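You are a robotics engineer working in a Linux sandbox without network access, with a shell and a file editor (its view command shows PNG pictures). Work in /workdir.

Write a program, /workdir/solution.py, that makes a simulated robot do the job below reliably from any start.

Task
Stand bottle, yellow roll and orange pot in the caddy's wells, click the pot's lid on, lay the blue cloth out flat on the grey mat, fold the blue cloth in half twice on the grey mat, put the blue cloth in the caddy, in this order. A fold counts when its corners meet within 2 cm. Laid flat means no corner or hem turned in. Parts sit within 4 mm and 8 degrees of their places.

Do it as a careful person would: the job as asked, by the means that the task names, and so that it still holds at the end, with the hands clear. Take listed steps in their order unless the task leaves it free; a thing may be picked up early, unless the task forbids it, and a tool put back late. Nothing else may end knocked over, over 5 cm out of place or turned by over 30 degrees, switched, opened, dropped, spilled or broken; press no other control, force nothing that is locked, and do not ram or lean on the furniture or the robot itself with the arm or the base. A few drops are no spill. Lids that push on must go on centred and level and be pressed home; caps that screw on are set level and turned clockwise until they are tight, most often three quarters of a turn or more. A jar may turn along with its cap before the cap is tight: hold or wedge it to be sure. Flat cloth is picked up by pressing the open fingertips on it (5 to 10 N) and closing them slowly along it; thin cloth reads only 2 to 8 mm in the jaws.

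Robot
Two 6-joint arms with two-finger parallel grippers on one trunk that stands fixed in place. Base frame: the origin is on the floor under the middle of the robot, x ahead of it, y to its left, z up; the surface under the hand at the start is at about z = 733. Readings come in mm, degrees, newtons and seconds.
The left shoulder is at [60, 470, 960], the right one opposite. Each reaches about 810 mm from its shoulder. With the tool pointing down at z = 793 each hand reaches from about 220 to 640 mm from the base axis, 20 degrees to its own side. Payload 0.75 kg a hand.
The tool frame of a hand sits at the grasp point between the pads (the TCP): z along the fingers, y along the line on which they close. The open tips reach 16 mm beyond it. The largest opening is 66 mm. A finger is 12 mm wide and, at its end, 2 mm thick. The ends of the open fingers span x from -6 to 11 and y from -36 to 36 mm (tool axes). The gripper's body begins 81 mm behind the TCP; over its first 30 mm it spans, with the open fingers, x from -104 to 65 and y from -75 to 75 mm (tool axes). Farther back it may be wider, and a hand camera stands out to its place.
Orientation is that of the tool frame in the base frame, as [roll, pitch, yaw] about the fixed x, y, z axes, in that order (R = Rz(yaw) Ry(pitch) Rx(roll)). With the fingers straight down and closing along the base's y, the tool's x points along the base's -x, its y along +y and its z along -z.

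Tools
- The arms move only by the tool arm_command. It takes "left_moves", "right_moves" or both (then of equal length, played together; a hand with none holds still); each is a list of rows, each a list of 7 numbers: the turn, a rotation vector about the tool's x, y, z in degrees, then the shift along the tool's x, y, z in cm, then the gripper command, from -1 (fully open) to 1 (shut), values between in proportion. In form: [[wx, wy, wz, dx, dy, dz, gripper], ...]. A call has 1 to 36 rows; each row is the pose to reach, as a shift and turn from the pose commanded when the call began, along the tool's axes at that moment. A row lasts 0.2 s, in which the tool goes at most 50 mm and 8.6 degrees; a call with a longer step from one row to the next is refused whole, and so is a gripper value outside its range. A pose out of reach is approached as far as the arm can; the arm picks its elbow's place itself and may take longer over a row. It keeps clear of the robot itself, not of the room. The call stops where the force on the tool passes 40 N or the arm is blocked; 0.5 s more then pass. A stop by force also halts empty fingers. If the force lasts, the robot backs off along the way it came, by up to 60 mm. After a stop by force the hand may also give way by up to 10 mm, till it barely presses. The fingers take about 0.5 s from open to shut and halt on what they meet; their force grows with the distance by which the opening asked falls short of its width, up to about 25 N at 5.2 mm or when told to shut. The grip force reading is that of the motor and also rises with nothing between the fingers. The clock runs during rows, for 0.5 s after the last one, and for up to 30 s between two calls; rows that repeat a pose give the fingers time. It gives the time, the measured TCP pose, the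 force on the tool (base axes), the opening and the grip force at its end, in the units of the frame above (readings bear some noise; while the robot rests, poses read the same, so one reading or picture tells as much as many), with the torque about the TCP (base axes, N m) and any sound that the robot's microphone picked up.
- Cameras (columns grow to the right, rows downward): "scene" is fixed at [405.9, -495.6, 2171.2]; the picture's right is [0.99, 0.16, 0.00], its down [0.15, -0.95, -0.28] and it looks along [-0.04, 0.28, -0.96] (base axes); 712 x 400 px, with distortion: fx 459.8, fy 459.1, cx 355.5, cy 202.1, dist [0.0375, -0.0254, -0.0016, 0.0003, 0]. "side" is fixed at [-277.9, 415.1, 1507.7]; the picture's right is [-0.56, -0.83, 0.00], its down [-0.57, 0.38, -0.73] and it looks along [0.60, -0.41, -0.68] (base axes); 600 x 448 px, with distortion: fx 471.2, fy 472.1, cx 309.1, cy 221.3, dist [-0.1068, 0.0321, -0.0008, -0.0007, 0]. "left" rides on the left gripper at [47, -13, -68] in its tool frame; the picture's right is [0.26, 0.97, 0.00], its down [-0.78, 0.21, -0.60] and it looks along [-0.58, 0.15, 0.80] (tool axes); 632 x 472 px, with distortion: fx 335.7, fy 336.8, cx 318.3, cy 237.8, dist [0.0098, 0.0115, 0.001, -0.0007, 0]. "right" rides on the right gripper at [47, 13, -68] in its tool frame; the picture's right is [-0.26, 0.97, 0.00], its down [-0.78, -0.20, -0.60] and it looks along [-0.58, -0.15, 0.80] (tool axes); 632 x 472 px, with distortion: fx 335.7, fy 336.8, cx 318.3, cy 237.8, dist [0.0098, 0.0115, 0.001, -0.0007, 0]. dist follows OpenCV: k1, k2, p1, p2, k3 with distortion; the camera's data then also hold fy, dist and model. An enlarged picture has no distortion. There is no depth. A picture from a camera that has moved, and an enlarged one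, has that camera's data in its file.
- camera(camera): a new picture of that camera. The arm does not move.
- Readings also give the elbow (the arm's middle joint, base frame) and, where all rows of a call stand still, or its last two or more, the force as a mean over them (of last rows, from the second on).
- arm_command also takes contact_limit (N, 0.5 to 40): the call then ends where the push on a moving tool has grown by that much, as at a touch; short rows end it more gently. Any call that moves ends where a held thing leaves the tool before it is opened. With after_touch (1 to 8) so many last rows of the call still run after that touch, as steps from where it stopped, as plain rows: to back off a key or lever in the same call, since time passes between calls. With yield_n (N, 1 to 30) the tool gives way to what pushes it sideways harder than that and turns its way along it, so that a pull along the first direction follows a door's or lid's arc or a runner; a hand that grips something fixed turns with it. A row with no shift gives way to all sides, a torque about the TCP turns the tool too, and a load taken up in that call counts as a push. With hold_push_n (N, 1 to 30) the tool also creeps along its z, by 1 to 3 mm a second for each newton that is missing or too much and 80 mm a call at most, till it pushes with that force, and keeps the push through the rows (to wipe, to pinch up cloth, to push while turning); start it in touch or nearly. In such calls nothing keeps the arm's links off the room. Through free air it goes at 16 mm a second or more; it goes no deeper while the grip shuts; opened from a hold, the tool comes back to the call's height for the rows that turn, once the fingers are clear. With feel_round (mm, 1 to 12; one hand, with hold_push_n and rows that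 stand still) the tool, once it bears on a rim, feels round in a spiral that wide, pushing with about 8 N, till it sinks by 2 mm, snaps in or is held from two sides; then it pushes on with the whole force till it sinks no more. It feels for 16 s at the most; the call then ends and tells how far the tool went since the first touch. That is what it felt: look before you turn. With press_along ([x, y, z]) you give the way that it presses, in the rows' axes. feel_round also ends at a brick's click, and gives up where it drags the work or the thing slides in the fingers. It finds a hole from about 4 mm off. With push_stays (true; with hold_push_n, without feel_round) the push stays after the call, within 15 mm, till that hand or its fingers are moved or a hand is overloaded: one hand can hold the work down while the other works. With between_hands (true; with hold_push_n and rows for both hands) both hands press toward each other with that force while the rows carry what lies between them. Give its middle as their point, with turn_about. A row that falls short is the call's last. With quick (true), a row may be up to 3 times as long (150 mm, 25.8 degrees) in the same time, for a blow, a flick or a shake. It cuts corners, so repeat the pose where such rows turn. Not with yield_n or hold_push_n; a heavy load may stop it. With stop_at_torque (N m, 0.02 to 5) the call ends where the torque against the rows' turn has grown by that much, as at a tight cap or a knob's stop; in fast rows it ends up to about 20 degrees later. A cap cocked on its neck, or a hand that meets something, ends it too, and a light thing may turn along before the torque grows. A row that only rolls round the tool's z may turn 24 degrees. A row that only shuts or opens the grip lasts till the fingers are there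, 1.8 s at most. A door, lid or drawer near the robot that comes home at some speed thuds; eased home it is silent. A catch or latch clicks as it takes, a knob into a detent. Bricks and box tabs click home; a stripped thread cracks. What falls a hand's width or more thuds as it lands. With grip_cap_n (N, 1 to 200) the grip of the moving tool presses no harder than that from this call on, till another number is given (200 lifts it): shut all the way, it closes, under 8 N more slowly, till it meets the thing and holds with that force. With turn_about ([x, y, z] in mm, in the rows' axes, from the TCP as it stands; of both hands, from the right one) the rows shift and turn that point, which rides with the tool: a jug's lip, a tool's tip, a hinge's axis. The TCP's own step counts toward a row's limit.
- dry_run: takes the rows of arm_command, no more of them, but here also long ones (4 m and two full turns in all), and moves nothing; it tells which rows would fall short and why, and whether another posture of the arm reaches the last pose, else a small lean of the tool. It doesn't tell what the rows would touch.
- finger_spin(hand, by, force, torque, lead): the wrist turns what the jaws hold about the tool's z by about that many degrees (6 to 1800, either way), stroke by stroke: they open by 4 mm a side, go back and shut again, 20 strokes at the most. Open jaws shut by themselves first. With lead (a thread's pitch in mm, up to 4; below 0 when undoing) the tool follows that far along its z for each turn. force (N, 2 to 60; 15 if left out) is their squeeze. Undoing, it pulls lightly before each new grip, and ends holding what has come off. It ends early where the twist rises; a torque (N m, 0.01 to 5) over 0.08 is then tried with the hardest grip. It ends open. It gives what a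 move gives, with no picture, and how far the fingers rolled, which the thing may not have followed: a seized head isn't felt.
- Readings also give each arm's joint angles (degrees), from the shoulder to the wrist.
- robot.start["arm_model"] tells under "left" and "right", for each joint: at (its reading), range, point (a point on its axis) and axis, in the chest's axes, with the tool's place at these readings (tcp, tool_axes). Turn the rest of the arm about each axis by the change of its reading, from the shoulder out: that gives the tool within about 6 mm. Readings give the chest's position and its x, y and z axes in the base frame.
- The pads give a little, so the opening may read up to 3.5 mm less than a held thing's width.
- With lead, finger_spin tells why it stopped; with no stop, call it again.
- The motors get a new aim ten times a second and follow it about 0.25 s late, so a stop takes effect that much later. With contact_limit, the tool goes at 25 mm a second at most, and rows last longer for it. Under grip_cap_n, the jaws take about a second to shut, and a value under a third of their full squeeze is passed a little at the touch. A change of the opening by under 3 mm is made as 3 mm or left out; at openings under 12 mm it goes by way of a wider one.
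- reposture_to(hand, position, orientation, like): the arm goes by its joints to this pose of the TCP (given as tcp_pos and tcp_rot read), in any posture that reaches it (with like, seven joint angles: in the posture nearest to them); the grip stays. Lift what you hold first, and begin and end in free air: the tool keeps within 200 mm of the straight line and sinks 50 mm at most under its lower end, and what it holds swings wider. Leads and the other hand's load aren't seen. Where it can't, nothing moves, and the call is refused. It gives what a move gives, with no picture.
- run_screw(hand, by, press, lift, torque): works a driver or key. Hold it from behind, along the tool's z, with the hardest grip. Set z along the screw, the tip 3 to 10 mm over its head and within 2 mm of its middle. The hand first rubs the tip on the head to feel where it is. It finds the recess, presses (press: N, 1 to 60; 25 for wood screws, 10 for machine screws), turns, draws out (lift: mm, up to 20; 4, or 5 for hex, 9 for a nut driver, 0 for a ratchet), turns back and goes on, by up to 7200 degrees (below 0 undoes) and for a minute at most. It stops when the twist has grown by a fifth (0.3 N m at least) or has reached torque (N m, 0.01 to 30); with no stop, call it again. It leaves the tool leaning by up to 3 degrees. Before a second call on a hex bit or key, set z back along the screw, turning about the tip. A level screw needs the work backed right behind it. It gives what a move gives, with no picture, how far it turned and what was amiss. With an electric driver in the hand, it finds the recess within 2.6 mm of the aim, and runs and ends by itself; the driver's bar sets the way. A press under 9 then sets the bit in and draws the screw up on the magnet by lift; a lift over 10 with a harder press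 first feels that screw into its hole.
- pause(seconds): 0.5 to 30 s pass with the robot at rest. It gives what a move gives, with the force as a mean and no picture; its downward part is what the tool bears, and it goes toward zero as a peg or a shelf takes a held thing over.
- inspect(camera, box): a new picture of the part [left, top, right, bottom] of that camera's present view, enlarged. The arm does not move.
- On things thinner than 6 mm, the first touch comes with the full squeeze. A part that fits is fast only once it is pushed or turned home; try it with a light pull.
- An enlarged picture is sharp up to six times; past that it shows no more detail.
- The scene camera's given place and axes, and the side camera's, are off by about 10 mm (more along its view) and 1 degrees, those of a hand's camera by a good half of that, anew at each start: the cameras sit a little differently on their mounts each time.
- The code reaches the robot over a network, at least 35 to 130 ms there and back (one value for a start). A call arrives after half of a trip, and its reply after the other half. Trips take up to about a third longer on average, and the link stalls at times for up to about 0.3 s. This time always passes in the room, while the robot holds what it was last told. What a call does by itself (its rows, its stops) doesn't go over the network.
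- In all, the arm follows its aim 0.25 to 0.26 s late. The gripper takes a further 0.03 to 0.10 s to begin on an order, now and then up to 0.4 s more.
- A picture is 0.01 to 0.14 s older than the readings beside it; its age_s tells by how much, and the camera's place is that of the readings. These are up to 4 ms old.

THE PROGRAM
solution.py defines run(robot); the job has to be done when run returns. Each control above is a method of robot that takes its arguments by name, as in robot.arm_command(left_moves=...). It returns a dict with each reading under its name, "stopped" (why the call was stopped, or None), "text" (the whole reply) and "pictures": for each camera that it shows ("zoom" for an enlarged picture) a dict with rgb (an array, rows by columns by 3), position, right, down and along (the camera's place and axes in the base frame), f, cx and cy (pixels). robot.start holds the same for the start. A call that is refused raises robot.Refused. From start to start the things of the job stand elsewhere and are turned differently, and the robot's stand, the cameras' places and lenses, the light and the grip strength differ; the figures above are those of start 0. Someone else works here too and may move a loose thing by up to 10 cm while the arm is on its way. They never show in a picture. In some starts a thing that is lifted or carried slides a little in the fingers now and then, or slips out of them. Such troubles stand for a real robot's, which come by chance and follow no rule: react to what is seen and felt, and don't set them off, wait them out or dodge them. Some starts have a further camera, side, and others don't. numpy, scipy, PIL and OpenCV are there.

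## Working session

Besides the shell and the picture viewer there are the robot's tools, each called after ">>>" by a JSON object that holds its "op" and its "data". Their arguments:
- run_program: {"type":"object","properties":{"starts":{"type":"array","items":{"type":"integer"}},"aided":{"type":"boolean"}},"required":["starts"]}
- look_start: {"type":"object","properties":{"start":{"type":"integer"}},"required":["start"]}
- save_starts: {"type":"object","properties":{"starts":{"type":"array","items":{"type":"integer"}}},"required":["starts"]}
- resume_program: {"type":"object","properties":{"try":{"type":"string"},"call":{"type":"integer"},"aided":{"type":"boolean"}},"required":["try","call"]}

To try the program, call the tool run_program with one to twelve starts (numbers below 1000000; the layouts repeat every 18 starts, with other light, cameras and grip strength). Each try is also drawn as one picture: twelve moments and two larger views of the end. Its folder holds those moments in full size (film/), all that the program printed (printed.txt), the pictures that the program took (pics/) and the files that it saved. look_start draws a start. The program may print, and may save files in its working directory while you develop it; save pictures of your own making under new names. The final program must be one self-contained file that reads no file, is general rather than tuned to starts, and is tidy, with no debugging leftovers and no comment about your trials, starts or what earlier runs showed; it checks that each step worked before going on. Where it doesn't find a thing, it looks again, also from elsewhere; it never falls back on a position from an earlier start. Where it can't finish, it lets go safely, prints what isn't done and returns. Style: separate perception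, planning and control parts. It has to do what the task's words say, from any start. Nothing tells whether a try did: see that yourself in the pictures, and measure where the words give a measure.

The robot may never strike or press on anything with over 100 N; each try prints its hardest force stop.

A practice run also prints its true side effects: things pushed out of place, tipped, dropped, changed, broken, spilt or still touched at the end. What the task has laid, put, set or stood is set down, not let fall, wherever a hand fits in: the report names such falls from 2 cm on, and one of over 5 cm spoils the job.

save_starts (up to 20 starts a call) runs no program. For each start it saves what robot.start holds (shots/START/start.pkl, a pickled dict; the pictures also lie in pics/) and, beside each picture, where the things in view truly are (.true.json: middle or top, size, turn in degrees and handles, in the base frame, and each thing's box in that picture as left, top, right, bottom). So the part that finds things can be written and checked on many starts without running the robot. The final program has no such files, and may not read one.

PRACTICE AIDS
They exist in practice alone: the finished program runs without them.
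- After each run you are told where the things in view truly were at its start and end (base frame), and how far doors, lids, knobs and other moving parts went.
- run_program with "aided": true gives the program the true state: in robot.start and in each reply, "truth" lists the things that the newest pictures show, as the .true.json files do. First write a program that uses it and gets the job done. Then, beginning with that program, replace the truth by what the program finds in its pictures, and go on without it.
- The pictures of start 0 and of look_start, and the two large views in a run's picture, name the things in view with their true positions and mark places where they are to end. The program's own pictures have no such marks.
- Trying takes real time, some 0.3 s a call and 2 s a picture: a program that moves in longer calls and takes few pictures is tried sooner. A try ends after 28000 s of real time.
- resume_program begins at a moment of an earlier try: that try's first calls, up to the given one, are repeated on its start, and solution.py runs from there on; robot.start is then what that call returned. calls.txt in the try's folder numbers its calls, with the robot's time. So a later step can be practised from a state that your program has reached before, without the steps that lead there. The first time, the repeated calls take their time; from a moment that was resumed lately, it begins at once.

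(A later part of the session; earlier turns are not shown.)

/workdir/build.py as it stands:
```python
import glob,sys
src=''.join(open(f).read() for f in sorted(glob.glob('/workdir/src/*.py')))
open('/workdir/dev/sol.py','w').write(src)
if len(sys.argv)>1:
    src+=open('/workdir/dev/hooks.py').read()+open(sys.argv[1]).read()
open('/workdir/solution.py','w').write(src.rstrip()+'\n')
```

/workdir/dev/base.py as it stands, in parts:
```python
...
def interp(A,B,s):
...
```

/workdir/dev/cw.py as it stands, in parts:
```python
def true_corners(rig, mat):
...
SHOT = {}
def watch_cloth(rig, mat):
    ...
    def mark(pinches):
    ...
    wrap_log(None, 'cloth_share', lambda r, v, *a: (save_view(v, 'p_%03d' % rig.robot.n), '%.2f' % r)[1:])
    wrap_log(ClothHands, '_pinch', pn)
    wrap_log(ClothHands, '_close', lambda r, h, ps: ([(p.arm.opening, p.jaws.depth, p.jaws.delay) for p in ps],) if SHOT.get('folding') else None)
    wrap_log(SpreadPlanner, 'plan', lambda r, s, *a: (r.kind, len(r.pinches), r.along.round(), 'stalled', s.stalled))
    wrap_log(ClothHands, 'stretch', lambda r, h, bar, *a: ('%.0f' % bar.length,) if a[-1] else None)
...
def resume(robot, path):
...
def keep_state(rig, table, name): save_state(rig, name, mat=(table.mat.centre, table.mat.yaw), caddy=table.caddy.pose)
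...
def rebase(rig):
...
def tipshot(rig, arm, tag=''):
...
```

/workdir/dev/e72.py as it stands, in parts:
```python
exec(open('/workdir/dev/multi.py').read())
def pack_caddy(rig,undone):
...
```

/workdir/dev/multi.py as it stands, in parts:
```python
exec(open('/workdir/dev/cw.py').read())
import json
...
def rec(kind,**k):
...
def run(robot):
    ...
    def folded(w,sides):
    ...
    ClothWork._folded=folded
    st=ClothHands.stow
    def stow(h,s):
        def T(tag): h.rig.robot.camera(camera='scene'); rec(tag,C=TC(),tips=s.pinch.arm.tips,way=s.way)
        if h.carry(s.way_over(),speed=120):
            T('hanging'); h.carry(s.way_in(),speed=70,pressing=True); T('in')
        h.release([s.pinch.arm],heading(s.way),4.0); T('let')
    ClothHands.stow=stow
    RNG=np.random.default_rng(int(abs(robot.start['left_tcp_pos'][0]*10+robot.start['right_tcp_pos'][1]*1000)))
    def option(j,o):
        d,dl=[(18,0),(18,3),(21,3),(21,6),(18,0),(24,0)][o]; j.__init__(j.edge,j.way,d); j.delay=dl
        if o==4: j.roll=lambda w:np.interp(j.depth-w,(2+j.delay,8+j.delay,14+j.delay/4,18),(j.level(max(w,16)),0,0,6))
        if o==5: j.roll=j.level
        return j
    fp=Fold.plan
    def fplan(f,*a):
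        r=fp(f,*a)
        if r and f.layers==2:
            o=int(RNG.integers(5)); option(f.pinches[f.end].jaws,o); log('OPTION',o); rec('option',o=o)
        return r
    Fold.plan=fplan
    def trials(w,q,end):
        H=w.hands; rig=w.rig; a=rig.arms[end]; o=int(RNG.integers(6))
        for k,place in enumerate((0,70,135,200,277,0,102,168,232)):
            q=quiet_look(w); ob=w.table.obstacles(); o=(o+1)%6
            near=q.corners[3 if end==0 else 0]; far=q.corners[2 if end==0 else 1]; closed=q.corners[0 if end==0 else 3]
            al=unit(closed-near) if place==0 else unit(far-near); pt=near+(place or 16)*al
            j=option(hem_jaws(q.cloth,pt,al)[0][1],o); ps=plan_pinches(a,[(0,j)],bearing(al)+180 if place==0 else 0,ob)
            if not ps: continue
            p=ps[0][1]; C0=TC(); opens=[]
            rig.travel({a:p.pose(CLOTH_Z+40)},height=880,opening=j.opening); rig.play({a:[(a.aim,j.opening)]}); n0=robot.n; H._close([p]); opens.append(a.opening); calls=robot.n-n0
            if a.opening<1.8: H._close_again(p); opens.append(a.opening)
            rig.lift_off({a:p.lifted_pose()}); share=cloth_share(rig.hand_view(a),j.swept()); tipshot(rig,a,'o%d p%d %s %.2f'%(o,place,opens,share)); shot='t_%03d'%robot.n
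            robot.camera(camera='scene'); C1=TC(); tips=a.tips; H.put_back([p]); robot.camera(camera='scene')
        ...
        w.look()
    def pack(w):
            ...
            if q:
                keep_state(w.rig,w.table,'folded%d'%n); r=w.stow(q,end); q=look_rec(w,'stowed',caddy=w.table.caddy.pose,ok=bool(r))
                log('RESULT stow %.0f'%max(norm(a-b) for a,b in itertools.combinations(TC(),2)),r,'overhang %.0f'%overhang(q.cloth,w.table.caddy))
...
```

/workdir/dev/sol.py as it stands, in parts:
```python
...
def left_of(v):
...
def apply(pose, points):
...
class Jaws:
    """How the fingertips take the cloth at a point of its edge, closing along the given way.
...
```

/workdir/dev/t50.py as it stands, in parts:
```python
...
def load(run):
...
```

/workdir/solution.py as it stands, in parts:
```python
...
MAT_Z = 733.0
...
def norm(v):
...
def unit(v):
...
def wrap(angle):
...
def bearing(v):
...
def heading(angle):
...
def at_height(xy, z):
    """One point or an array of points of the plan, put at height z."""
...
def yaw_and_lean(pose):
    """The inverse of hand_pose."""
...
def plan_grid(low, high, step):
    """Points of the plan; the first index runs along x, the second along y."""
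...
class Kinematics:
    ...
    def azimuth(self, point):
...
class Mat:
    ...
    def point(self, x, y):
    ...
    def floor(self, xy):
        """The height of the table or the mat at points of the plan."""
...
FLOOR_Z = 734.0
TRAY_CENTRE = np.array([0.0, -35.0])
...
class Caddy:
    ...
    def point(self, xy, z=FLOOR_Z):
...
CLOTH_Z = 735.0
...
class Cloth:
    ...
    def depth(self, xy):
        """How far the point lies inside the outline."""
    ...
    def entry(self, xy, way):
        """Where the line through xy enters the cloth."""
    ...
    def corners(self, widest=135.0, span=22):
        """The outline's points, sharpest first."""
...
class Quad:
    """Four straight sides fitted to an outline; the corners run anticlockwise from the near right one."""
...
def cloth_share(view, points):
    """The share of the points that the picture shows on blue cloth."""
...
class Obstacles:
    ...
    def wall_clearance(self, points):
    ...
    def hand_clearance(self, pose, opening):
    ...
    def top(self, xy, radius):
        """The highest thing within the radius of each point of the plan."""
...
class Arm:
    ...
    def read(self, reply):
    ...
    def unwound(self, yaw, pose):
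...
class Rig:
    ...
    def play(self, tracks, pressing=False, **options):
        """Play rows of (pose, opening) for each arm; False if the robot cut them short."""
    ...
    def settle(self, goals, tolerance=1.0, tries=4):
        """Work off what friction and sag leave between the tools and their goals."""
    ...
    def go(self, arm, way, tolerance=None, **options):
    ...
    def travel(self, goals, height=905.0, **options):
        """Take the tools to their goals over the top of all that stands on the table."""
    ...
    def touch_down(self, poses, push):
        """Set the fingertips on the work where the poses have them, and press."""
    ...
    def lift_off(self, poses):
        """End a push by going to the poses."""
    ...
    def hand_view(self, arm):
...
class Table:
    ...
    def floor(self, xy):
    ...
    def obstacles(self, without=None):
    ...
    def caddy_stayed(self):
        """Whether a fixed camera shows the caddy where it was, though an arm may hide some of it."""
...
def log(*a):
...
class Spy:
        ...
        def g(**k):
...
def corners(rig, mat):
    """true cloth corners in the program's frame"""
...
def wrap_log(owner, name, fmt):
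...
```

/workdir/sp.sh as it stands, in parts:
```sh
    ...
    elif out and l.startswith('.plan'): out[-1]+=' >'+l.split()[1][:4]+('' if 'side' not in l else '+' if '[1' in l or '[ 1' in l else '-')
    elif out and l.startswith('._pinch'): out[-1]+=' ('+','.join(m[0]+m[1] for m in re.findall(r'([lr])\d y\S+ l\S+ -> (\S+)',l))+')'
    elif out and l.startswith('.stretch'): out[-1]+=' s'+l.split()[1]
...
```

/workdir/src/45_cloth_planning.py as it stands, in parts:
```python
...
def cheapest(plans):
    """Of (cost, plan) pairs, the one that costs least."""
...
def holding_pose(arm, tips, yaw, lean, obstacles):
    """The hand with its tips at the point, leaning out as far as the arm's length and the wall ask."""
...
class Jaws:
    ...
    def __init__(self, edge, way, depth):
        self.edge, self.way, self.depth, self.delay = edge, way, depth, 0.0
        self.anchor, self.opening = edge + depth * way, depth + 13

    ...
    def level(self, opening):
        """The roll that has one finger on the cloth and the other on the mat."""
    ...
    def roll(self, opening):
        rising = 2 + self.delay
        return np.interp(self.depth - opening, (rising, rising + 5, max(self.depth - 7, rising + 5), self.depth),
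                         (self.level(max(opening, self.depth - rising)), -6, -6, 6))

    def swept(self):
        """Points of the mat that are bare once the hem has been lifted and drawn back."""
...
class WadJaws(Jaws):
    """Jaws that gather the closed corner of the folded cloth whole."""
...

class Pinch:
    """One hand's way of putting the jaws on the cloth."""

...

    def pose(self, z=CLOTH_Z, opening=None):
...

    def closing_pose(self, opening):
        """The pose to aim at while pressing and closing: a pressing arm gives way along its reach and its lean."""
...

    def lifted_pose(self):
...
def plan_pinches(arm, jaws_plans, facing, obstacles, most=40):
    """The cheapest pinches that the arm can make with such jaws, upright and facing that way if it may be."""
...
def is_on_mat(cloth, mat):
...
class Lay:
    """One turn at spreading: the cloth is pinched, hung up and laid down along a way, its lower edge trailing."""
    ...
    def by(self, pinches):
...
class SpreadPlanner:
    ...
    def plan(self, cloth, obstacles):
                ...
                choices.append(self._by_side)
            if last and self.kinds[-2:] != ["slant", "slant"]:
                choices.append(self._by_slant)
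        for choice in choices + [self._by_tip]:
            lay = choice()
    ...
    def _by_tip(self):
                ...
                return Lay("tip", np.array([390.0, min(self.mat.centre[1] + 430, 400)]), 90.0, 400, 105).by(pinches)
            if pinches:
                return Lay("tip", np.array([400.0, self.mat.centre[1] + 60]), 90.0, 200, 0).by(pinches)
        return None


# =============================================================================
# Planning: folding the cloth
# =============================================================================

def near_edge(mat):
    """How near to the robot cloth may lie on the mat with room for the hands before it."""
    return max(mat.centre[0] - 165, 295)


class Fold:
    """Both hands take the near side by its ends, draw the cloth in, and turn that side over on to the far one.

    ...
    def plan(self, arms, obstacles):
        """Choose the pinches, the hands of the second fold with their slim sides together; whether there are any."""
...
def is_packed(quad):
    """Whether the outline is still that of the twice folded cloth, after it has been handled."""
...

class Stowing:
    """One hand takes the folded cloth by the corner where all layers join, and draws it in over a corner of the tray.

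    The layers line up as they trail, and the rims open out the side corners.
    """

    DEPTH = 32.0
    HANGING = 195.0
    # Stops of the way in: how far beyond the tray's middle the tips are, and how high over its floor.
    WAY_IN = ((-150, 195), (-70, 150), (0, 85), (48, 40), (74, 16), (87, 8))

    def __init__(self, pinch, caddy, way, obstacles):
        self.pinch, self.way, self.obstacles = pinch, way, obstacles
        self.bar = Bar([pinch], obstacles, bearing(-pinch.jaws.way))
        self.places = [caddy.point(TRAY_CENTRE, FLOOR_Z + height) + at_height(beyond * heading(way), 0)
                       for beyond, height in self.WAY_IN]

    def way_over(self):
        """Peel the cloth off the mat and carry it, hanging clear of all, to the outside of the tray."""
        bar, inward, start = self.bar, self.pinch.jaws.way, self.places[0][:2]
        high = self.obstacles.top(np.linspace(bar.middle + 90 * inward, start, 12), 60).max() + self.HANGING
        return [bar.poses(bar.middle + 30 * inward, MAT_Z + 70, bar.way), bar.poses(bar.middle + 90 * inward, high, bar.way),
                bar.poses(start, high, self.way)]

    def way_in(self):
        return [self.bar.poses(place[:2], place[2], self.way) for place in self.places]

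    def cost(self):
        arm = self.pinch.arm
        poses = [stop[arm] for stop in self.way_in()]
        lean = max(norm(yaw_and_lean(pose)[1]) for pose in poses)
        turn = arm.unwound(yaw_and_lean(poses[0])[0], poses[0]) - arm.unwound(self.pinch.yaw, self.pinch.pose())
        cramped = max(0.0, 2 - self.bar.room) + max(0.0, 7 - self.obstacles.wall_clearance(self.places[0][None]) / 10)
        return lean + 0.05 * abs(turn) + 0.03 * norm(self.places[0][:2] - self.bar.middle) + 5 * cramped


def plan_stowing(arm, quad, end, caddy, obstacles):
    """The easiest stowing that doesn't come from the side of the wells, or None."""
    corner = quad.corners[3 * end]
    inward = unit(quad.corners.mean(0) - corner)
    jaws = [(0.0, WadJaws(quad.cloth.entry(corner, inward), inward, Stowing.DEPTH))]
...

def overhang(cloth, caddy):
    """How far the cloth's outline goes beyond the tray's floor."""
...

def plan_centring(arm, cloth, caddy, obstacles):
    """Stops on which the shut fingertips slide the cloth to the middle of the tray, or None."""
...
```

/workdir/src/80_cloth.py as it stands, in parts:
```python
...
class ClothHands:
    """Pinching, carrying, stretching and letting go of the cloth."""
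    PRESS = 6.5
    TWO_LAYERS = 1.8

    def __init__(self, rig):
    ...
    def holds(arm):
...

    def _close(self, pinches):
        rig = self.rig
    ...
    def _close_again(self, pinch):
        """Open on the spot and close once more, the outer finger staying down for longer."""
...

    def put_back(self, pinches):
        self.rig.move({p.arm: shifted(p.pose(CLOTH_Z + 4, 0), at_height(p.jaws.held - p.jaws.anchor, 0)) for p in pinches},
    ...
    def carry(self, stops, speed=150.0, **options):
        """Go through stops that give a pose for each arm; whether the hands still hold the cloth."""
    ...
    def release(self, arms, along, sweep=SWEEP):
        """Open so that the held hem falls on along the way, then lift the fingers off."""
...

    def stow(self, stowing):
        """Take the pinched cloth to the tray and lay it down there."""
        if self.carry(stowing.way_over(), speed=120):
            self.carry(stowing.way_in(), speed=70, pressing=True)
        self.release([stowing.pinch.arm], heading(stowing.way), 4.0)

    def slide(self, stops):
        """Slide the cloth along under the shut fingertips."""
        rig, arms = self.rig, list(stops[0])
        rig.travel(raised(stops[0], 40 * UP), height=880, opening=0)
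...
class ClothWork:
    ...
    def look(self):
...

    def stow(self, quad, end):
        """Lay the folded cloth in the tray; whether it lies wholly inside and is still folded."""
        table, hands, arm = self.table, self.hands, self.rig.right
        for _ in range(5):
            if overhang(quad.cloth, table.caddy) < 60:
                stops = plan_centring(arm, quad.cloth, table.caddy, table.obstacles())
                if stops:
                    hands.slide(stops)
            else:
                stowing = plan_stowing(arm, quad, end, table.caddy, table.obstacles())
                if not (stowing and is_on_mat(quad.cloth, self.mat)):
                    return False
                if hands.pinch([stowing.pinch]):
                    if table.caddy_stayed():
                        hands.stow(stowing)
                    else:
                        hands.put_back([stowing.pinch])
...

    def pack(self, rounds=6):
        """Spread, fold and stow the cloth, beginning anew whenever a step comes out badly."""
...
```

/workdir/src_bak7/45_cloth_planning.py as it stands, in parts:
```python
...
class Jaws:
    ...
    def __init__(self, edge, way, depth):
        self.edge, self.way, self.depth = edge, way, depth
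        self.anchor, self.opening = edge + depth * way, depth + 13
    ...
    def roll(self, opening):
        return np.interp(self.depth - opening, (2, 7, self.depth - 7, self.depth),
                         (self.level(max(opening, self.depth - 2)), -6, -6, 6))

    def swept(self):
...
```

View /workdir/pics/m.png

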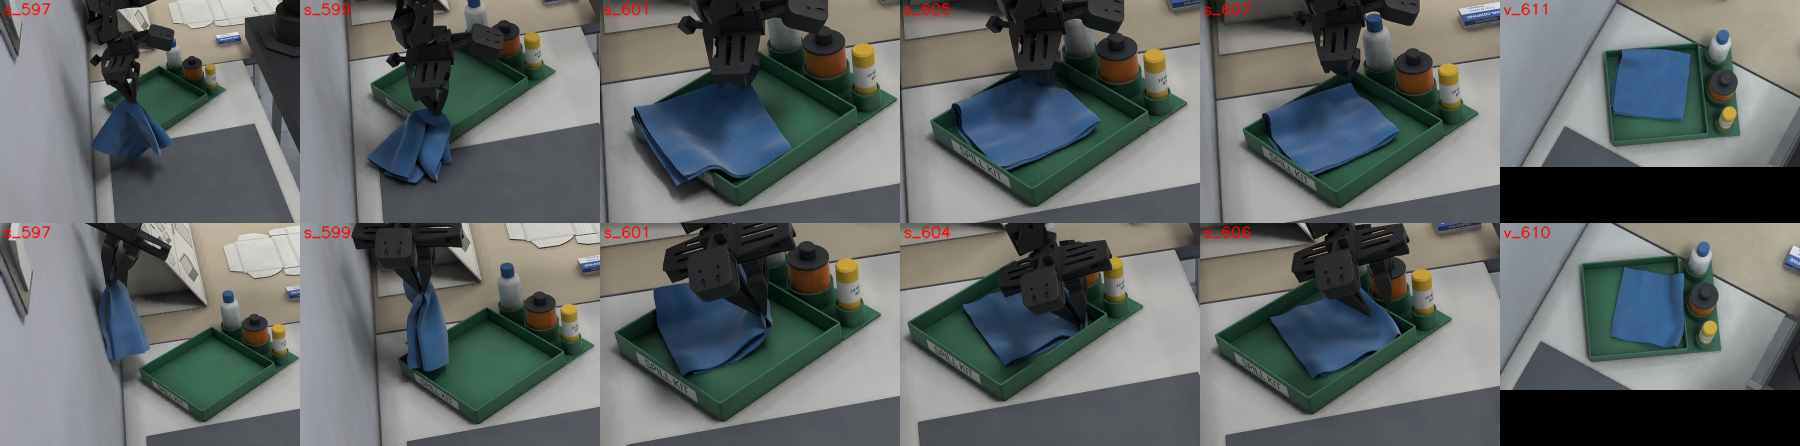

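```bash
cd /workdir && python3 - <<'E'
p='src/45_cloth_planning.py'; s=open(p).read()
s=s.replace("self.edge, self.way, self.depth, self.delay = edge, way, depth, 0.0","self.edge, self.way, self.depth = edge, way, depth")
s=s.replace('''        rising = 2 + self.delay
        return np.interp(self.depth - opening, (rising, rising + 5, max(self.depth - 7, rising + 5), self.depth),
                         (self.level(max(opening, self.depth - rising)), -6, -6, 6))
''','''        return np.interp(self.depth - opening, (2, 7, self.depth - 7, self.depth),
                         (self.level(max(opening, self.depth - 2)), -6, -6, 6))
''')
s=s.replace('''class Pinch:
''','''class FaceJaws(WadJaws):
    """Jaws that raise a pleat in the midst of the cloth."""

    THICKNESS = 0.0


class Pinch:
''')
s=s.replace('''            if pinches:
                return Lay("tip", np.array([400.0, self.mat.centre[1] + 60]), 90.0, 200, 0).by(pinches)
        return None
''','''            if pinches:
                return self._fetching(pinches)
        return None

    def _fetching(self, pinches):
        return Lay("fetch", np.array([400.0, self.mat.centre[1] + 60]), 90.0, 260, 0).by(pinches)

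    def _by_face(self):
        """From within its outline, where no hem can be reached."""
        cloth = self.cloth
        spots = [spot for spot in (cloth.centre + plan_grid((-90, -90), (91, 91), 30)).reshape(-1, 2) if cloth.depth(spot) > 18]
        jaws = [(0.3 * norm(spot - cloth.centre), FaceJaws(spot - 8 * heading(way), heading(way), 20.0))
                for spot in spots for way in range(30 * self.misses, 30 * self.misses + 180, 60)]
        plans = [plan for arm in self.arms for plan in plan_pinches(arm, jaws, 0.0, self.obstacles, 1)]
        return self._fetching([cheapest(plans)[1]]) if plans else None
''')
s=s.replace("        for choice in choices + [self._by_tip]:","        for choice in choices + [self._by_tip, self._by_face]:")
s=s.replace('''            if last and self.kinds[-2:] != ["slant", "slant"]:''','''            if last in ("tip", "slant", "side") and self.kinds[-2:] != ["slant", "slant"]:''')
a=s.index('class Stowing:'); b=s.index('def overhang(')
s=s[:a]+'''class Stowing:
    """One hand takes the folded cloth by the corner where all layers join, and draws it in over a corner of the tray.

    The layers line up as they trail, and the rims open out the side corners.
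    """

    DEPTH = 32.0
    HANGING = 195.0
    # The open corner hangs so far off the plumb line, towards the second crease.
    SWAY = 35.0
    # Stops of the way in: how far beyond the tray's middle the tips are, and how high over its floor.
    WAY_IN = ((-150, 195), (-70, 150), (0, 85), (48, 45), (85, 22), (97, 9))

    def __init__(self, pinch, caddy, way, sway, obstacles):
        self.pinch, self.arm, self.way, self.obstacles = pinch, pinch.arm, way, obstacles
        self.yaw = way + pinch.yaw - bearing(-pinch.jaws.way)
        self.places = [caddy.point(TRAY_CENTRE, FLOOR_Z + height)
                       + at_height(beyond * heading(way) - sway * np.interp(beyond, (0, 85), (1, 0)) * heading(way + 90), 0)
                       for beyond, height in self.WAY_IN]
        leans = [ahead * heading(way) + aside * heading(way + 90) for ahead in (12, 20, 28) for aside in (0, 12, -12)]
        self.lean = min(leans, key=lambda lean: norm(lean) - 6 * min(self._room(lean), 8))

    def _stop(self, tips, yaw, lean=np.zeros(2)):
        return {self.arm: holding_pose(self.arm, tips, yaw, lean, self.obstacles)}

    def _room(self, lean):
        return min(self.obstacles.hand_clearance(self._stop(place, self.yaw, lean)[self.arm], 4) for place in self.places[-3:])

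    def way_over(self):
        """Peel the cloth off the mat and carry it, hanging clear of all, to the outside of the tray."""
        jaws, yaw, start = self.pinch.jaws, self.pinch.yaw, self.places[0][:2]
        high = self.obstacles.top(np.linspace(jaws.held + 90 * jaws.way, start, 12), 60).max() + self.HANGING
        return [self._stop(at_height(jaws.held + 30 * jaws.way, MAT_Z + 70), yaw, self.pinch.lean * heading(yaw)),
                self._stop(at_height(jaws.held + 90 * jaws.way, high), yaw), self._stop(at_height(start, high), self.yaw)]

    def way_in(self):
        return [self._stop(place, self.yaw, self.lean * min(k / 3, 1)) for k, place in enumerate(self.places)]

    def cost(self):
        arm = self.arm
        poses = [stop[arm] for stop in self.way_in()]
        lean = max(norm(yaw_and_lean(pose)[1]) for pose in poses)
        turn = arm.unwound(self.yaw, poses[0]) - arm.unwound(self.pinch.yaw, self.pinch.pose())
        cramped = max(0.0, 5 - self._room(self.lean)) + max(0.0, 7 - self.obstacles.wall_clearance(self.places[0][None]) / 10)
        return lean + 0.05 * abs(turn) + 0.03 * norm(self.places[0][:2] - self.pinch.jaws.held) + 5 * cramped


def plan_stowing(arm, quad, end, caddy, obstacles):
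    """The easiest stowing that doesn't come from the side of the wells, or None."""
    corner = quad.corners[3 * end]
    inward = unit(quad.corners.mean(0) - corner)
    jaws = [(0.0, WadJaws(quad.cloth.entry(corner, inward), inward, Stowing.DEPTH))]
    wells = bearing(caddy.point((0, 0)) - caddy.point(TRAY_CENTRE))
    pinches = plan_pinches(arm, jaws, arm.kinematics.azimuth(at_height(corner, 0)), obstacles)
    each_way_round = {pinch.yaw: (cost, pinch) for cost, pinch in reversed(pinches)}.values()
    plans = [(cost, Stowing(pinch, caddy, wells + turn, Stowing.SWAY * (2 * end - 1), obstacles))
             for cost, pinch in each_way_round for turn in (45, -45)]
    return cheapest((cost + plan.cost(), plan) for cost, plan in plans)[1]


'''+s[b:]
s=s[:s.index('def plan_centring')].rstrip()+'\n\n\n'
open(p,'w').write(s)

p='src/80_cloth.py'; s=open(p).read()
a=s.index('    def _close(self, pinches):'); b=s.index('    def put_back(')
s=s[:a]+'''    def _close(self, pinches, height):
        rig = self.rig
        rig.travel({p.arm: p.pose(CLOTH_Z + 40) for p in pinches}, height=height, opening=pinches[0].jaws.opening)
        rig.play({p.arm: [(p.arm.aim, p.jaws.opening)] for p in pinches})
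        rig.touch_down({p.arm: p.pose() for p in pinches}, self.PRESS)
        for rows in (9, 4, 4):
            tracks = {p.arm: [(p.closing_pose(width), width) for width in np.linspace(p.arm.opening, 0, rows + 1)[1:]]
                      for p in pinches}
            if rig.play(tracks, hold_push_n=self.PRESS):
                break

    def _lift_all_layers(self, pinch):
        """Lift the pinch, making it anew while it leaves a layer lying; whether it came to hold them all."""
        for again in range(4):
            if again:
                self.put_back([pinch])
                self._close([pinch], 0)
            self.rig.lift_off({pinch.arm: pinch.lifted_pose()})
            if self.holds(pinch.arm) and cloth_share(self.rig.hand_view(pinch.arm), pinch.jaws.swept()) < 0.3:
                return True
        return False

    def pinch(self, pinches, layered=None):
        """Take hold with each hand, the layered pinch leaving no layer behind; where that fails, all let go."""
        self._close(pinches, 880)
        whole = not layered or self._lift_all_layers(layered)
        self.rig.lift_off({p.arm: p.lifted_pose() for p in pinches if p is not layered})
        held = whole and all(self.holds(p.arm) for p in pinches)
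        if not held:
            self.put_back(pinches)
        return held

'''+s[b:]
s=s.replace("    TWO_LAYERS = 1.8\n","")
a=s.index('    def stow(self, stowing):'); b=s.index('    def slide(')
s=s[:a]+'''    def stow(self, stowing):
        """Take the pinched cloth to the tray and lay it down there."""
        stops = stowing.way_in()
        if self.carry(stowing.way_over(), speed=120) and self.carry(stops[:-2], speed=70):
            self.carry(stops[-2:], speed=70)
            self.rig.settle(stops[-1], 3.0, tries=2)
        self.release([stowing.arm], heading(stowing.way), -10.0)

'''+s[b:]
a=s.index('    def stow(self, quad, end):'); b=s.index('    def pack(')
s=s[:a]+'''    def stow(self, quad, end):
        """Lay the folded cloth in the tray; whether it lies wholly inside and is still folded."""
        table, hands = self.table, self.hands
        for _ in range(4):
            stowing = plan_stowing(self.rig.right, quad, end, table.caddy, table.obstacles())
            if stowing and hands.pinch([stowing.pinch]):
                if table.caddy_stayed():
                    hands.stow(stowing)
                else:
                    hands.put_back([stowing.pinch])
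            quad = Quad(self.look())
            if not (is_packed(quad) and is_on_mat(quad.cloth, self.mat)):
                break
        return is_packed(quad) and overhang(quad.cloth, table.caddy) < 6

'''+s[b:]
open(p,'w').write(s)

p='dev/cw.py'; s=open(p).read()
a=s.index("    wrap_log(ClothHands, '_pinch', pn)"); b=s.index("    wrap_log(SpreadPlanner")
s=s[:a]+"    wrap_log(ClothHands, 'pinch', pn)\n"+s[b:]
open(p,'w').write(s)
s=open('sp.sh').read().replace("'._pinch'","'.pinch'"); open('sp.sh','w').write(s)

p='dev/multi.py'; s=open(p).read()
a=s.index("    st=ClothHands.stow"); b=s.index("    def trials(")
s=s[:a]+'''    def stow(h,s):
        def T(tag): h.rig.robot.camera(camera='scene'); rec(tag,C=TC(),tips=s.pinch.arm.tips,way=s.way,lean=yaw_and_lean(s.arm.pose)[1],plean=int(s.pinch.lean),pturn=float(wrap(s.yaw-s.way)),sway=Stowing.SWAY,room=float(s._room(s.lean)),open=s.arm.opening)
        stops=s.way_in()
        if h.carry(s.way_over(),speed=120):
            T('hanging'); h.carry(stops[:-2],speed=70); h.carry(stops[-2:],speed=70); h.rig.settle(stops[-1],3.0,tries=2); T('in')
        h.release([s.arm],heading(s.way),-10.0)
    ClothHands.stow=stow
    RNG=np.random.default_rng(int(abs(robot.start['left_tcp_pos'][0]*10+robot.start['right_tcp_pos'][1]*1000)+time.time()))
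    OPTS=[(2.3,18,0,-6),(1.5,18,0,-6),(1.5,18,3,-6),(2.3,18,0,-14),(1.5,21,4,-12),(1.2,24,None,0)]
    def option(j,o):
        h0,d,dl,dip=OPTS[o]; j.__init__(j.edge,j.way,d); j.THICKNESS=h0
        j.roll=j.level if dl is None else lambda w:np.interp(d-w,(2+dl,7+dl,max(d-7,7+dl),d),(j.level(max(w,d-2-dl)),dip,dip,6))
        return j
    cl=ClothHands._close
    def _close(h,ps,height):
        f=SHOT.get('f2')
        if f and f.pinches[f.end] in ps:
            o=SHOT['o']=int(RNG.integers(5)); option(f.pinches[f.end].jaws,o); log('OPTION',o)
        cl(h,ps,height)
    ClothHands._close=_close
    fp=Fold.plan
    def fplan(f,*a):
        r=fp(f,*a); SHOT['f2']=f if r and f.layers==2 else None; return r
    Fold.plan=fplan
    cs=cloth_share
    def share(v,P):
        r=cs(v,P)
        if SHOT.get('f2') and not SHOT.get('trial'): f=SHOT['f2']; p=f.pinches[f.end]; rec('check',o=SHOT['o'],share=r,open=p.arm.opening,lean=int(p.lean),C=TC(),tips=p.arm.tips)
        return r
    g['cloth_share']=share
'''+s[b:]
s=s.replace("H=w.hands; rig=w.rig; a=rig.arms[end];","SHOT['trial']=1; H=w.hands; rig=w.rig; a=rig.arms[end];")
s=s.replace('''rig.travel({a:p.pose(CLOTH_Z+40)},height=880,opening=j.opening); rig.play({a:[(a.aim,j.opening)]}); n0=robot.n; H._close([p]); opens.append(a.opening); calls=robot.n-n0
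            if a.opening<1.8: H._close_again(p); opens.append(a.opening)
''','''n0=robot.n; H._close([p],880); opens.append(a.opening); calls=robot.n-n0
''')
s=s.replace("keep_state(w.rig,w.table,'folded%d'%n); r=","Stowing.SWAY=float(RNG.choice([0,35])); keep_state(w.rig,w.table,'folded%d'%n); r=").replace("caddy=w.table.caddy.pose,ok=bool(r))","caddy=w.table.caddy.pose.round(3).tolist(),ok=bool(r),end=end)")
open(p,'w').write(s)
E
cat > dev/e77.py <<'E'
exec(open('/workdir/dev/multi.py').read())
def pack_caddy(rig,undone):
    SHOT['rig']=rig; rebase(rig); w=SHOT['work']; q=Quad(w.look()); SHOT['folding']=1; log('STOW',w.stow(q,1)); w.pack()
_multi=run
def run(robot):
    rig,mat,table,work=resume(robot,'/workdir/runs/098_start40/folded0.pkl'); SHOT['M']=mat; SHOT['work']=work; g=globals(); g['ROUNDS']=1
    g['Spy']=lambda r:rig.robot; g['Rig']=lambda r:rig
    _multi(robot)
E
python3 build.py dev/e77.py; python3 -c "import ast;ast.parse(open('/workdir/dev/multi.py').read());ast.parse(open('/workdir/solution.py').read())"
```

```text
(no output)
```

>>> {"op": "resume_program", "data": {"try": "098_start40", "call": 578, "aided": true}}

```text
start 40: the program ran to its end; ended at 1122 s after 234 calls; force stops 0; side effects: none; picture: runs/103_start40/film.png
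truly, at the start (base frame, mm): caddy middle [445.0, -421.0, 745.0], turned 124.0 degrees; small cleaner bottle middle [378.0, 152.0, 782.0], turned -74.0 degrees; bag roll middle [413.0, 332.0, 772.0], turned -99.0 degrees; shard pot middle [305.0, 357.0, 760.0], turned 19.0 degrees; shard pot lid middle [272.0, 181.0, 743.0], turned -93.0 degrees; blue cloth middle [563.0, 232.0, 749.0], its own corners [[578.0, 329.0, 731.0], [577.0, 238.0, 731.0], [502.0, 91.0, 734.0], [646.0, 225.0, 732.0]], 27% lying open; grey mat top [425.0, -71.0, 733.0], turned -90.0 degrees; caddy top [474.0, -402.0, 734.0], turned 124.0 degrees
truly, at the end (base frame, mm): caddy middle [445.0, -421.0, 745.0], turned 124.0 degrees; small cleaner bottle middle [403.0, -535.0, 786.0], turned -1.0 degrees; bag roll middle [320.0, -411.0, 776.0], turned -117.0 degrees; shard pot middle [360.0, -471.0, 764.0], turned -17.0 degrees; shard pot lid middle [360.0, -471.0, 801.0], turned -71.0 degrees; blue cloth middle [447.0, -72.0, 734.0], its own corners [[585.0, -227.0, 734.0], [589.0, 52.0, 743.0], [309.0, 86.0, 734.0], [318.0, -192.0, 734.0]], 99% lying open; grey mat top [425.0, -71.0, 733.0], turned -90.0 degrees; caddy top [474.0, -401.0, 734.0], turned 124.0 degrees
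truly, parts that move: white order box left lid wing turns from 90 (shut) to 0 (open) degrees: 0 at the start, 0 to 0 on the way, 0 at the end; white order box left back ear turns from 90 (shut) to 0 (open) degrees: 0 at the start, 0 to 0 on the way, 0 at the end; white order box lid flap turns from 90 (shut) to 0 (open) degrees: 0 at the start, 0 to 0 on the way, 0 at the end; white order box lid turns from 90 (shut) to 0 (open) degrees: -0 at the start, -0 to -0 on the way, -0 at the end; white order box left side turns from 90 (shut) to 0 (open) degrees: 0 at the start, 0 to 0 on the way, 0 at the end
```

```bash
cd /workdir; cat runs/103_start40/log.txt | cut -c1-170 | grep -v cloth_share | tail -60; grep -E '"(hanging|in)"' runs/103_start40/rec.jsonl | cut -c1-400
```

```text
LOOK 584 0.27 spread 0.26 diam 207
     .pinch r y37 l12 -> 4.2
LOOK 607 0.25 spread 0.25 diam 201 len [146. 133. 151. 157.] skew 9 blunt [12.9 -1.4  2.2  3.9] wav 9.4 c [  59. -355.] gaps [16. 10.  6.  9. 11.  4.] [[523, -323, 745], 
STOW False
saved heap0 at call 607 real 98
LOOK 610 0.25 spread 0.25 diam 201
     .plan fetch 1 [0. 1.] stalled 0
     .pinch r y23 l-4 -> 2.3
LOOK 626 0.48 spread 0.49 diam 321
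     .plan tip 1 [0. 1.] stalled 0
     .pinch l y-36 l4 -> 1.1
LOOK 643 0.51 spread 0.50 diam 373
     .plan tip 1 [0. 1.] stalled 0
     .pinch l y171 l-24 -> 1.1
LOOK 661 0.51 spread 0.50 diam 384
     .plan slant 2 [1. 0.] stalled 0
   [text] 671 ['right hand out of reach, approached as far as the arm can: row 7 (row 7: joint 2 at its end (1 is at the shoulder); short by 2.0 mm and 4.0 degrees)']
   [text] 672 ['right hand out of reach, approached as far as the arm can: row 1 (row 1: joint 2 at its end (1 is at the shoulder); short by 6.0 mm and 5.0 degrees)']
   [text] 673 ['right hand out of reach, approached as far as the arm can: row 1 (row 1: joint 2 at its end (1 is at the shoulder); short by 5.0 mm and 3.0 degrees)']
     .pinch l y-6 l0 -> 40.3 r y130 l0 -> 39.5
LOOK 680 0.52 spread 0.51 diam 386
     .plan slant 2 [1. 0.] stalled 0
   [text] 690 ['right hand out of reach, approached as far as the arm can: row 7 (row 7: joint 2 at its end (1 is at the shoulder); short by 3.0 mm and 5.0 degrees)']
   [text] 691 ['right hand out of reach, approached as far as the arm can: row 1 (row 1: joint 2 at its end (1 is at the shoulder); short by 7.0 mm and 7.0 degrees)']
   [text] 692 ['right hand out of reach, approached as far as the arm can: row 1 (row 1: joint 2 at its end (1 is at the shoulder); short by 8.0 mm and 6.0 degrees)', 'st
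     .pinch l y-176 l0 -> 9.1 r y132 l0 -> 0.8
LOOK 700 0.58 spread 0.59 diam 363
     .plan side 2 [1. 0.] stalled 0
     .pinch l y-45 l12 -> 1.1 r y134 l-28 -> 1.5
LOOK 718 0.98 spread 1.00 diam 402 len [296. 289. 289. 298.] skew 2 blunt [ 6.4 21.   4.5  6.6] wav 5.8 c [14. -9.]
     .plan side 2 [-1. -0.] stalled 0
     .pinch l y-91 l4 -> 1.5 r y88 l4 -> 1.9
LOOK 733 0.99 spread 1.01 diam 410 len [296. 293. 296. 295.] skew 0 blunt [ 5.  21.2  3.1  1.4] wav 3.9 c [ 18. -12.]
     .plan side 2 [1. 0.] stalled 1
     .pinch l y-90 l0 -> 1.1 r y89 l4 -> 1.5
LOOK 747 1.0 spread 1.01 diam 409 len [293. 292. 298. 293.] skew 1 blunt [18.4  5.2  3.6  2.4] wav 3.7 c [14. -9.]
     .plan side 2 [-1. -0.] stalled 2
     .pinch l y-85 l0 -> 1.5 r y94 l0 -> 2.3
LOOK 765 0.99 spread 1.01 diam 412 len [288. 296. 297. 294.] skew 2 blunt [20.5  3.9  3.6  2.1] wav 2.6 c [  7. -22.]
     .plan side 2 [1. 0.] stalled 3
     .pinch l y-95 l8 -> 1.5 r y84 l12 -> 0.8
     .stretch 236
LOOK 781 0.99 spread 0.99 diam 410 len [284. 287. 299. 296.] skew 4 blunt [ 4.2 15.6  2.4  2.4] wav 4.3 c [  9. -27.]
     .plan side 2 [-1. -0.] stalled 4
     .pinch l y-89 l0 -> 1.9 r y90 l4 -> 1.5
LOOK 799 0.99 spread 1.01 diam 414 len [292. 294. 292. 295.] skew 1 blunt [ 3.2 16.8  1.8  5.9] wav 3.5 c [25. -2.]
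     .plan side 2 [1. 0.] stalled 5
     .pinch l y-90 l0 -> 1.9 r y89 l4 -> 1.9
Traceback (most recent call last):
  File "<string>", line 97, in pk
  File "solution.py", line 2800, in pack_caddy
    SHOT['rig']=rig; rebase(rig); w=SHOT['work']; q=Quad(w.look()); SHOT['folding']=1; log('STOW',w.stow(q,1)); w.pack()
                                                                                                                ~~~~~~^^
  File "<string>", line 83, in pack
  File "solution.py", line 2558, in spread
    raise Failure("the cloth could not be laid flat")
<run_path>.Failure: the cloth could not be laid flat

811 Stopped: the cloth could not be laid flat. Not in the caddy as asked: bottle, roll, pot, lid, cloth
END 812 622
{"kind": "hanging", "n": 597, "round": null, "C": [[526.0, -247.4, 783.0], [529.2, -269.4, 779.0], [523.1, -266.4, 777.0], [524.1, -259.4, 779.0]], "tips": [476.8, -244.7, 954.2], "way": -100.72609997533309, "lean": [-0.5, 0.7], "plean": 12, "pturn": -90.0, "sway": 35.0, "room": 8.035951015590028, "open": 3.4}
{"kind": "in", "n": 602, "round": null, "C": [[523.5, -325.4, 746.0], [531.6, -334.4, 735.0], [524.5, -328.4, 736.0], [524.5, -326.4, 740.0]], "tips": [464.8, -493.3, 742.6], "way": -100.72609997533309, "lean": [-4.1, -19.7], "plean": 12, "pturn": -90.0, "sway": 35.0, "room": 8.035951015590028, "open": 3.4}
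```

```bash
cd /workdir && python3 dev/crop.py 5 330 103_40:626,643,661,700,718,733,747,765,781,799; cp pics/m.png pics/m1.png; python3 montage.py pics/m.png 1 0 pics/m1.png; cp runs/103_start40/v_607.png pics/v.png; grep -n "class Kinematics" -A95 src/10_geometry.py
```

```text
124:class Kinematics:
125-    """One arm's joint chain, with the offsets by which its motors misread it."""
126-
127-    LEAST_WRIST_BEND = 10.0
128-    JOINTS = [0, 1, 3, 4, 5, 6]
129-
130-    def __init__(self, model, chest):
131-        self.rest = np.array(model["at"], float)[self.JOINTS]
132-        self.limits = np.array(model["range"], float)[self.JOINTS]
133-        self.points = apply(chest, model["point"])[self.JOINTS]
134-        self.axes = np.array([unit(chest[:3, :3] @ model["axis"][j]) for j in self.JOINTS])
135-        tool_axes = Rotation.from_matrix(np.array(model["tool_axes"]).T).as_matrix()
136-        self.tool = chest @ frame(model["tcp"], tool_axes)
137-        self.shoulder, self.elbow, self.wrist = self.points[[1, 2, 4]]
138-        self.upper = norm(self.elbow - self.shoulder)
139-        self.fore = norm(self.wrist - self.elbow)
140-        self.hand = norm(self.tool[:3, 3] - self.wrist)
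141-        self.rest_angles = self._link_angles(self.tool)
142-        self.signs = np.array([np.sign(self.axes[0, 2]), 1, 1,
143-                               np.sign(self.axes[3] @ (self.wrist - self.elbow)), 1,
144-                               np.sign(self.axes[5] @ self.tool[:3, 2])])
145-        self.joint_offsets = np.zeros(6)
146-        self.base_offset = np.zeros(3)
147-
148-    def forward(self, joints):
149-        pose = np.eye(4)
150-        for axis, point, angle in zip(self.axes, self.points, joints - self.rest):
151-            turn = rotation(axis * angle)
152-            pose = pose @ frame(point - turn @ point, turn)
153-        return pose @ self.tool
154-
155-    def _link_angles(self, pose):
156-        """Azimuth, shoulder, elbow, forearm roll, wrist bend and tool roll, elbow up."""
157-        reach = pose[:3, 3] - self.hand * pose[:3, 2] - self.shoulder
158-        span = min(norm(reach), self.upper + self.fore - 1e-6)
159-        azimuth = bearing(reach)
160-        rise = math.degrees(math.atan2(reach[2], norm(reach[:2])))
161-        opening = math.degrees(math.acos(np.clip(
162-            (self.upper ** 2 + span ** 2 - self.fore ** 2) / (2 * self.upper * span), -1, 1)))
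163-        bend = 180 - math.degrees(math.acos(np.clip(
164-            (self.upper ** 2 + self.fore ** 2 - span ** 2) / (2 * self.upper * self.fore), -1, 1)))
165-        forearm = rotation(azimuth * UP) @ rotation([0, bend - rise - opening, 0])
166-        wrist = forearm.T @ pose[:3, :3]
167-        along = wrist[:, 2]
168-        roll = math.degrees(math.atan2(along[1], -along[2]))
169-        pitch = math.degrees(math.acos(np.clip(along[0], -1, 1)))
170-        if abs(roll) > 110:
171-            roll, pitch = wrap(roll + 180), -pitch
172-        rest = (rotation([roll, 0, 0]) @ rotation([0, pitch, 0])).T @ wrist
173-        spin = math.degrees(math.atan2(rest[2, 1], rest[1, 1]))
174-        return np.array([azimuth, -rise - opening, bend, roll, pitch, spin])
175-
176-    def solve(self, pose):
177-        """Joint angles that truly put the tool at the pose."""
178-        angles = self._link_angles(shifted(pose, -self.base_offset))
179-        return wrap(self.rest + self.signs * (angles - self.rest_angles))
180-
181-    def shoulder_to_wrist(self, pose):
182-        return pose[:3, 3] - self.hand * pose[:3, 2] - self.base_offset - self.shoulder
183-
184-    def slack(self, pose):
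185-        """How far the wrist is from the stretched arm's length, in mm."""
186-        return self.upper + self.fore - norm(self.shoulder_to_wrist(pose))
187-
188-    def reaches(self, pose, slack=10.0):
189-        if self.slack(pose) < slack:
190-            return False
191-        joints = self.solve(pose) - self.joint_offsets
192-        within_limits = np.all(joints > self.limits[:, 0] + 4) and np.all(joints < self.limits[:, 1] - 4)
193-        return bool(within_limits and joints[4] > self.LEAST_WRIST_BEND)
194-
195-    def azimuth(self, point):
196-        return bearing(np.asarray(point)[:2] - self.shoulder[:2])
197-
198-    def true_pose(self, read_pose, joints):
199-        drift = self.forward(joints + self.joint_offsets) @ inverse(self.forward(joints))
200-        return shifted(drift @ read_pose, self.base_offset)
201-
202-    def motor_pose(self, pose, lead=0.0):
203-        """The pose to command for the given true one, with the joints led on by some degrees."""
204-        joints = self.solve(pose)
205-        drift = self.forward(joints - self.joint_offsets + lead) @ inverse(self.forward(joints))
206-        return drift @ shifted(pose, -self.base_offset)
207-
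208-
```

View /workdir/pics/m.png

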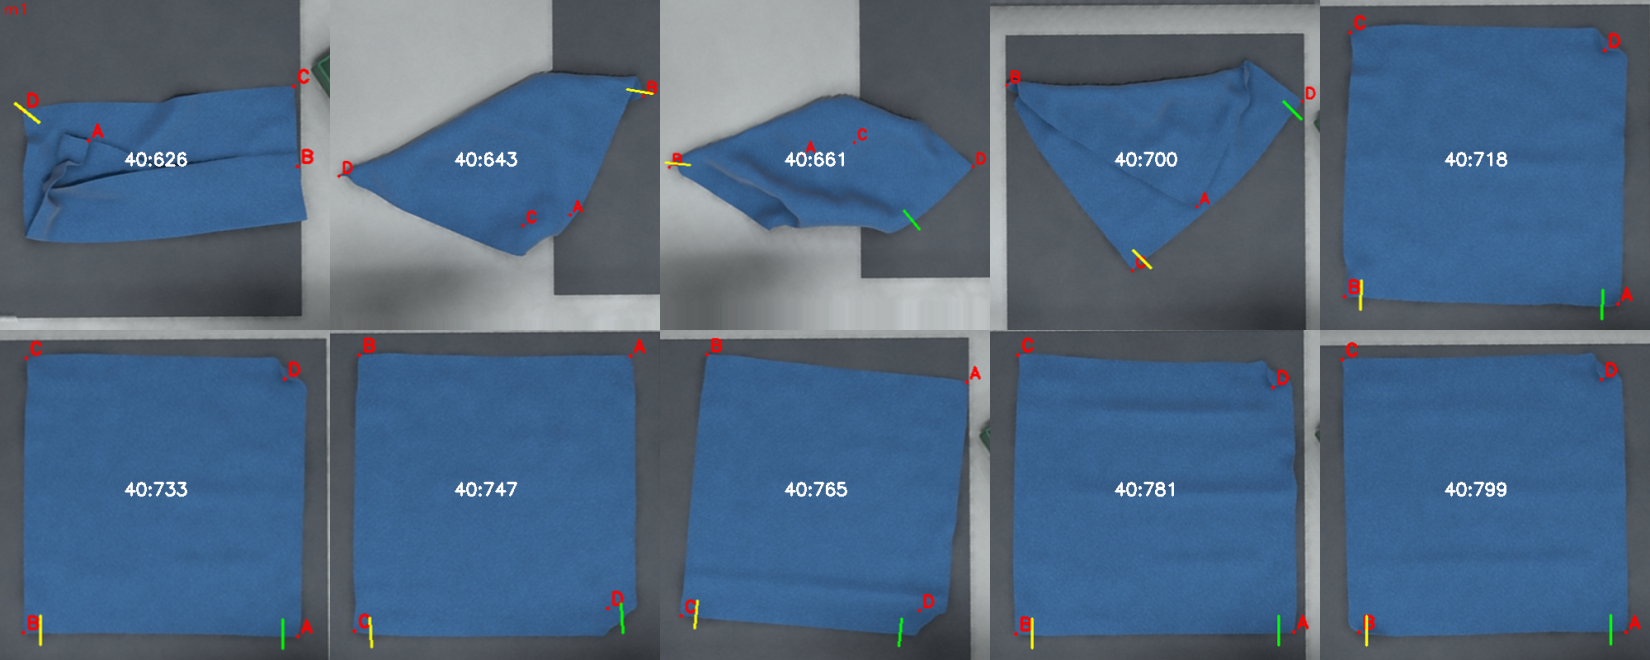

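View /workdir/pics/v.png

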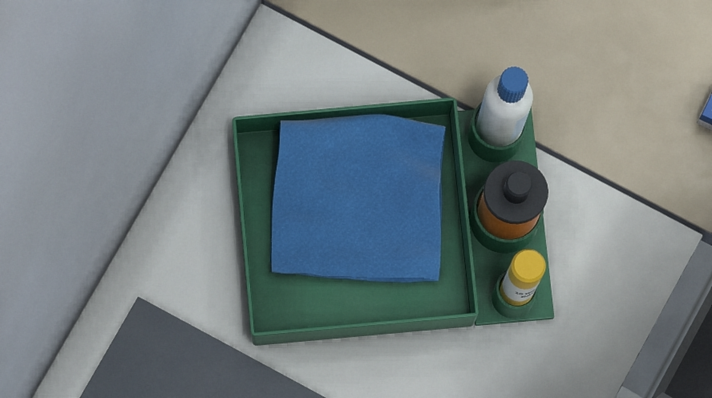

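```bash
cd /workdir && cat > dev/e78.py <<'E'
exec(open('/workdir/dev/cw.py').read())
def comb(work,q,k,h,shots=True):
    rig=work.rig; ob=work.table.obstacles(); way=unit(q.corners.mean(0)-q.corners[k]); b=q.blunt[k]
    j=Jaws(q.corners[k]+b*way,way,b+8); j.opening=min(2*b+20,62); j.roll=lambda w:-math.degrees(math.atan2(h,max(w,8)+2))
    p=cheapest(pl for a in rig.arms for pl in plan_pinches(a,[(0,j)],bearing(way),ob,1))[1]; a=p.arm; log('comb',a.name,p.yaw,p.lean)
    def show(tag):
        tipshot(rig,a,tag); rig.robot.camera(camera='scene'); C=true_corners(rig,work.mat)[0]; c=min(C,key=lambda c:norm(c[:2]-q.corners[k]))-at_height(q.corners[k],733)
        fs=sorted([np.array([(x[:2]-q.corners[k])@way,x[2]-733]) for x in (apply(a.pose,[1.1,s*(a.opening/2+1),16]) for s in (1,-1))],key=lambda x:x[0])
        log(tag,a.opening,'outer',fs[0],'inner',fs[1],'corner',np.array([c[:2]@way,c[:2]@left_of(way),c[2]]))
    rig.travel({a:p.pose(CLOTH_Z+40,0)},height=880,opening=0); rig.touch_down({a:p.pose(CLOTH_Z,0)},5.); show('down')
    ws=np.linspace(0,j.opening,13)[1:]
    for part in (ws[:4],ws[4:8],ws[8:]):
        rig.play({a:[(p.pose(CLOTH_Z+5,w),w) for w in part]},hold_push_n=5.); show('w')
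    rig.lift_off({a:p.pose(CLOTH_Z+40,j.opening)}); show('up')
def run(robot):
    rig,mat,table,work=resume(robot,'/workdir/runs/103_start40/heap0.pkl'); rebase(rig)
    for h in (1.2,0.3):
        q=Quad(work.look()); k=q.blunt.argmax()
        if q.blunt[k]<6: break
        comb(work,q,k,h)
    else: work.look()
E
python3 build.py dev/e78.py; sed -n 731,735p runs/103_start40/calls.txt; python3 - <<'E'
import pickle
s=pickle.load(open('/workdir/runs/103_start40/heap0.pkl','rb'))['start']
print(s['arm_model']['right']['range'], s['arm_model']['right']['at'])
E
```

```text
731 972.0 s inspect
732 972.2 s inspect
733 972.5 s inspect
734 975.5 s arm_command
735 976.3 s arm_command
[[-175.0, 175.0], [-104.0, 70.0], [0.0, 0.0], [2.0, 178.0], [-175.0, 175.0], [-105.0, 126.0], [-175.0, 175.0]] [53.27, 22.71, 0.0, 67.05, 0.04, 91.62, 52.86]
```

>>> {"op": "resume_program", "data": {"try": "103_start40", "call": 733, "aided": true}}

```text
start 40: the program ran to its end; ended at 1006 s after 31 calls; force stops 0; side effects: none; picture: runs/104_start40/film.png
truly, at the start (base frame, mm): caddy middle [445.0, -421.0, 745.0], turned 124.0 degrees; small cleaner bottle middle [378.0, 152.0, 782.0], turned -74.0 degrees; bag roll middle [413.0, 332.0, 772.0], turned -99.0 degrees; shard pot middle [305.0, 357.0, 760.0], turned 19.0 degrees; shard pot lid middle [272.0, 181.0, 743.0], turned -93.0 degrees; blue cloth middle [563.0, 232.0, 749.0], its own corners [[578.0, 329.0, 731.0], [577.0, 238.0, 731.0], [502.0, 91.0, 734.0], [646.0, 225.0, 732.0]], 27% lying open; grey mat top [425.0, -71.0, 733.0], turned -90.0 degrees; caddy top [474.0, -402.0, 734.0], turned 124.0 degrees
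truly, at the end (base frame, mm): caddy middle [445.0, -421.0, 745.0], turned 124.0 degrees; small cleaner bottle middle [403.0, -535.0, 786.0], turned -1.0 degrees; bag roll middle [320.0, -411.0, 776.0], turned -117.0 degrees; shard pot middle [360.0, -471.0, 764.0], turned -17.0 degrees; shard pot lid middle [360.0, -471.0, 801.0], turned -71.0 degrees; blue cloth middle [445.0, -81.0, 734.0], its own corners [[298.0, -225.0, 739.0], [298.0, 68.0, 734.0], [590.0, 63.0, 735.0], [589.0, -222.0, 747.0]], 99% lying open; grey mat top [425.0, -71.0, 733.0], turned -90.0 degrees; caddy top [474.0, -401.0, 734.0], turned 124.0 degrees
truly, parts that move: white order box left lid wing turns from 90 (shut) to 0 (open) degrees: 0 at the start, 0 to 0 on the way, 0 at the end; white order box left back ear turns from 90 (shut) to 0 (open) degrees: 0 at the start, 0 to 0 on the way, 0 at the end; white order box lid flap turns from 90 (shut) to 0 (open) degrees: 0 at the start, 0 to 0 on the way, 0 at the end; white order box lid turns from 90 (shut) to 0 (open) degrees: -0 at the start, -0 to -0 on the way, -0 at the end; white order box left side turns from 90 (shut) to 0 (open) degrees: 0 at the start, 0 to 0 on the way, 0 at the end
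```

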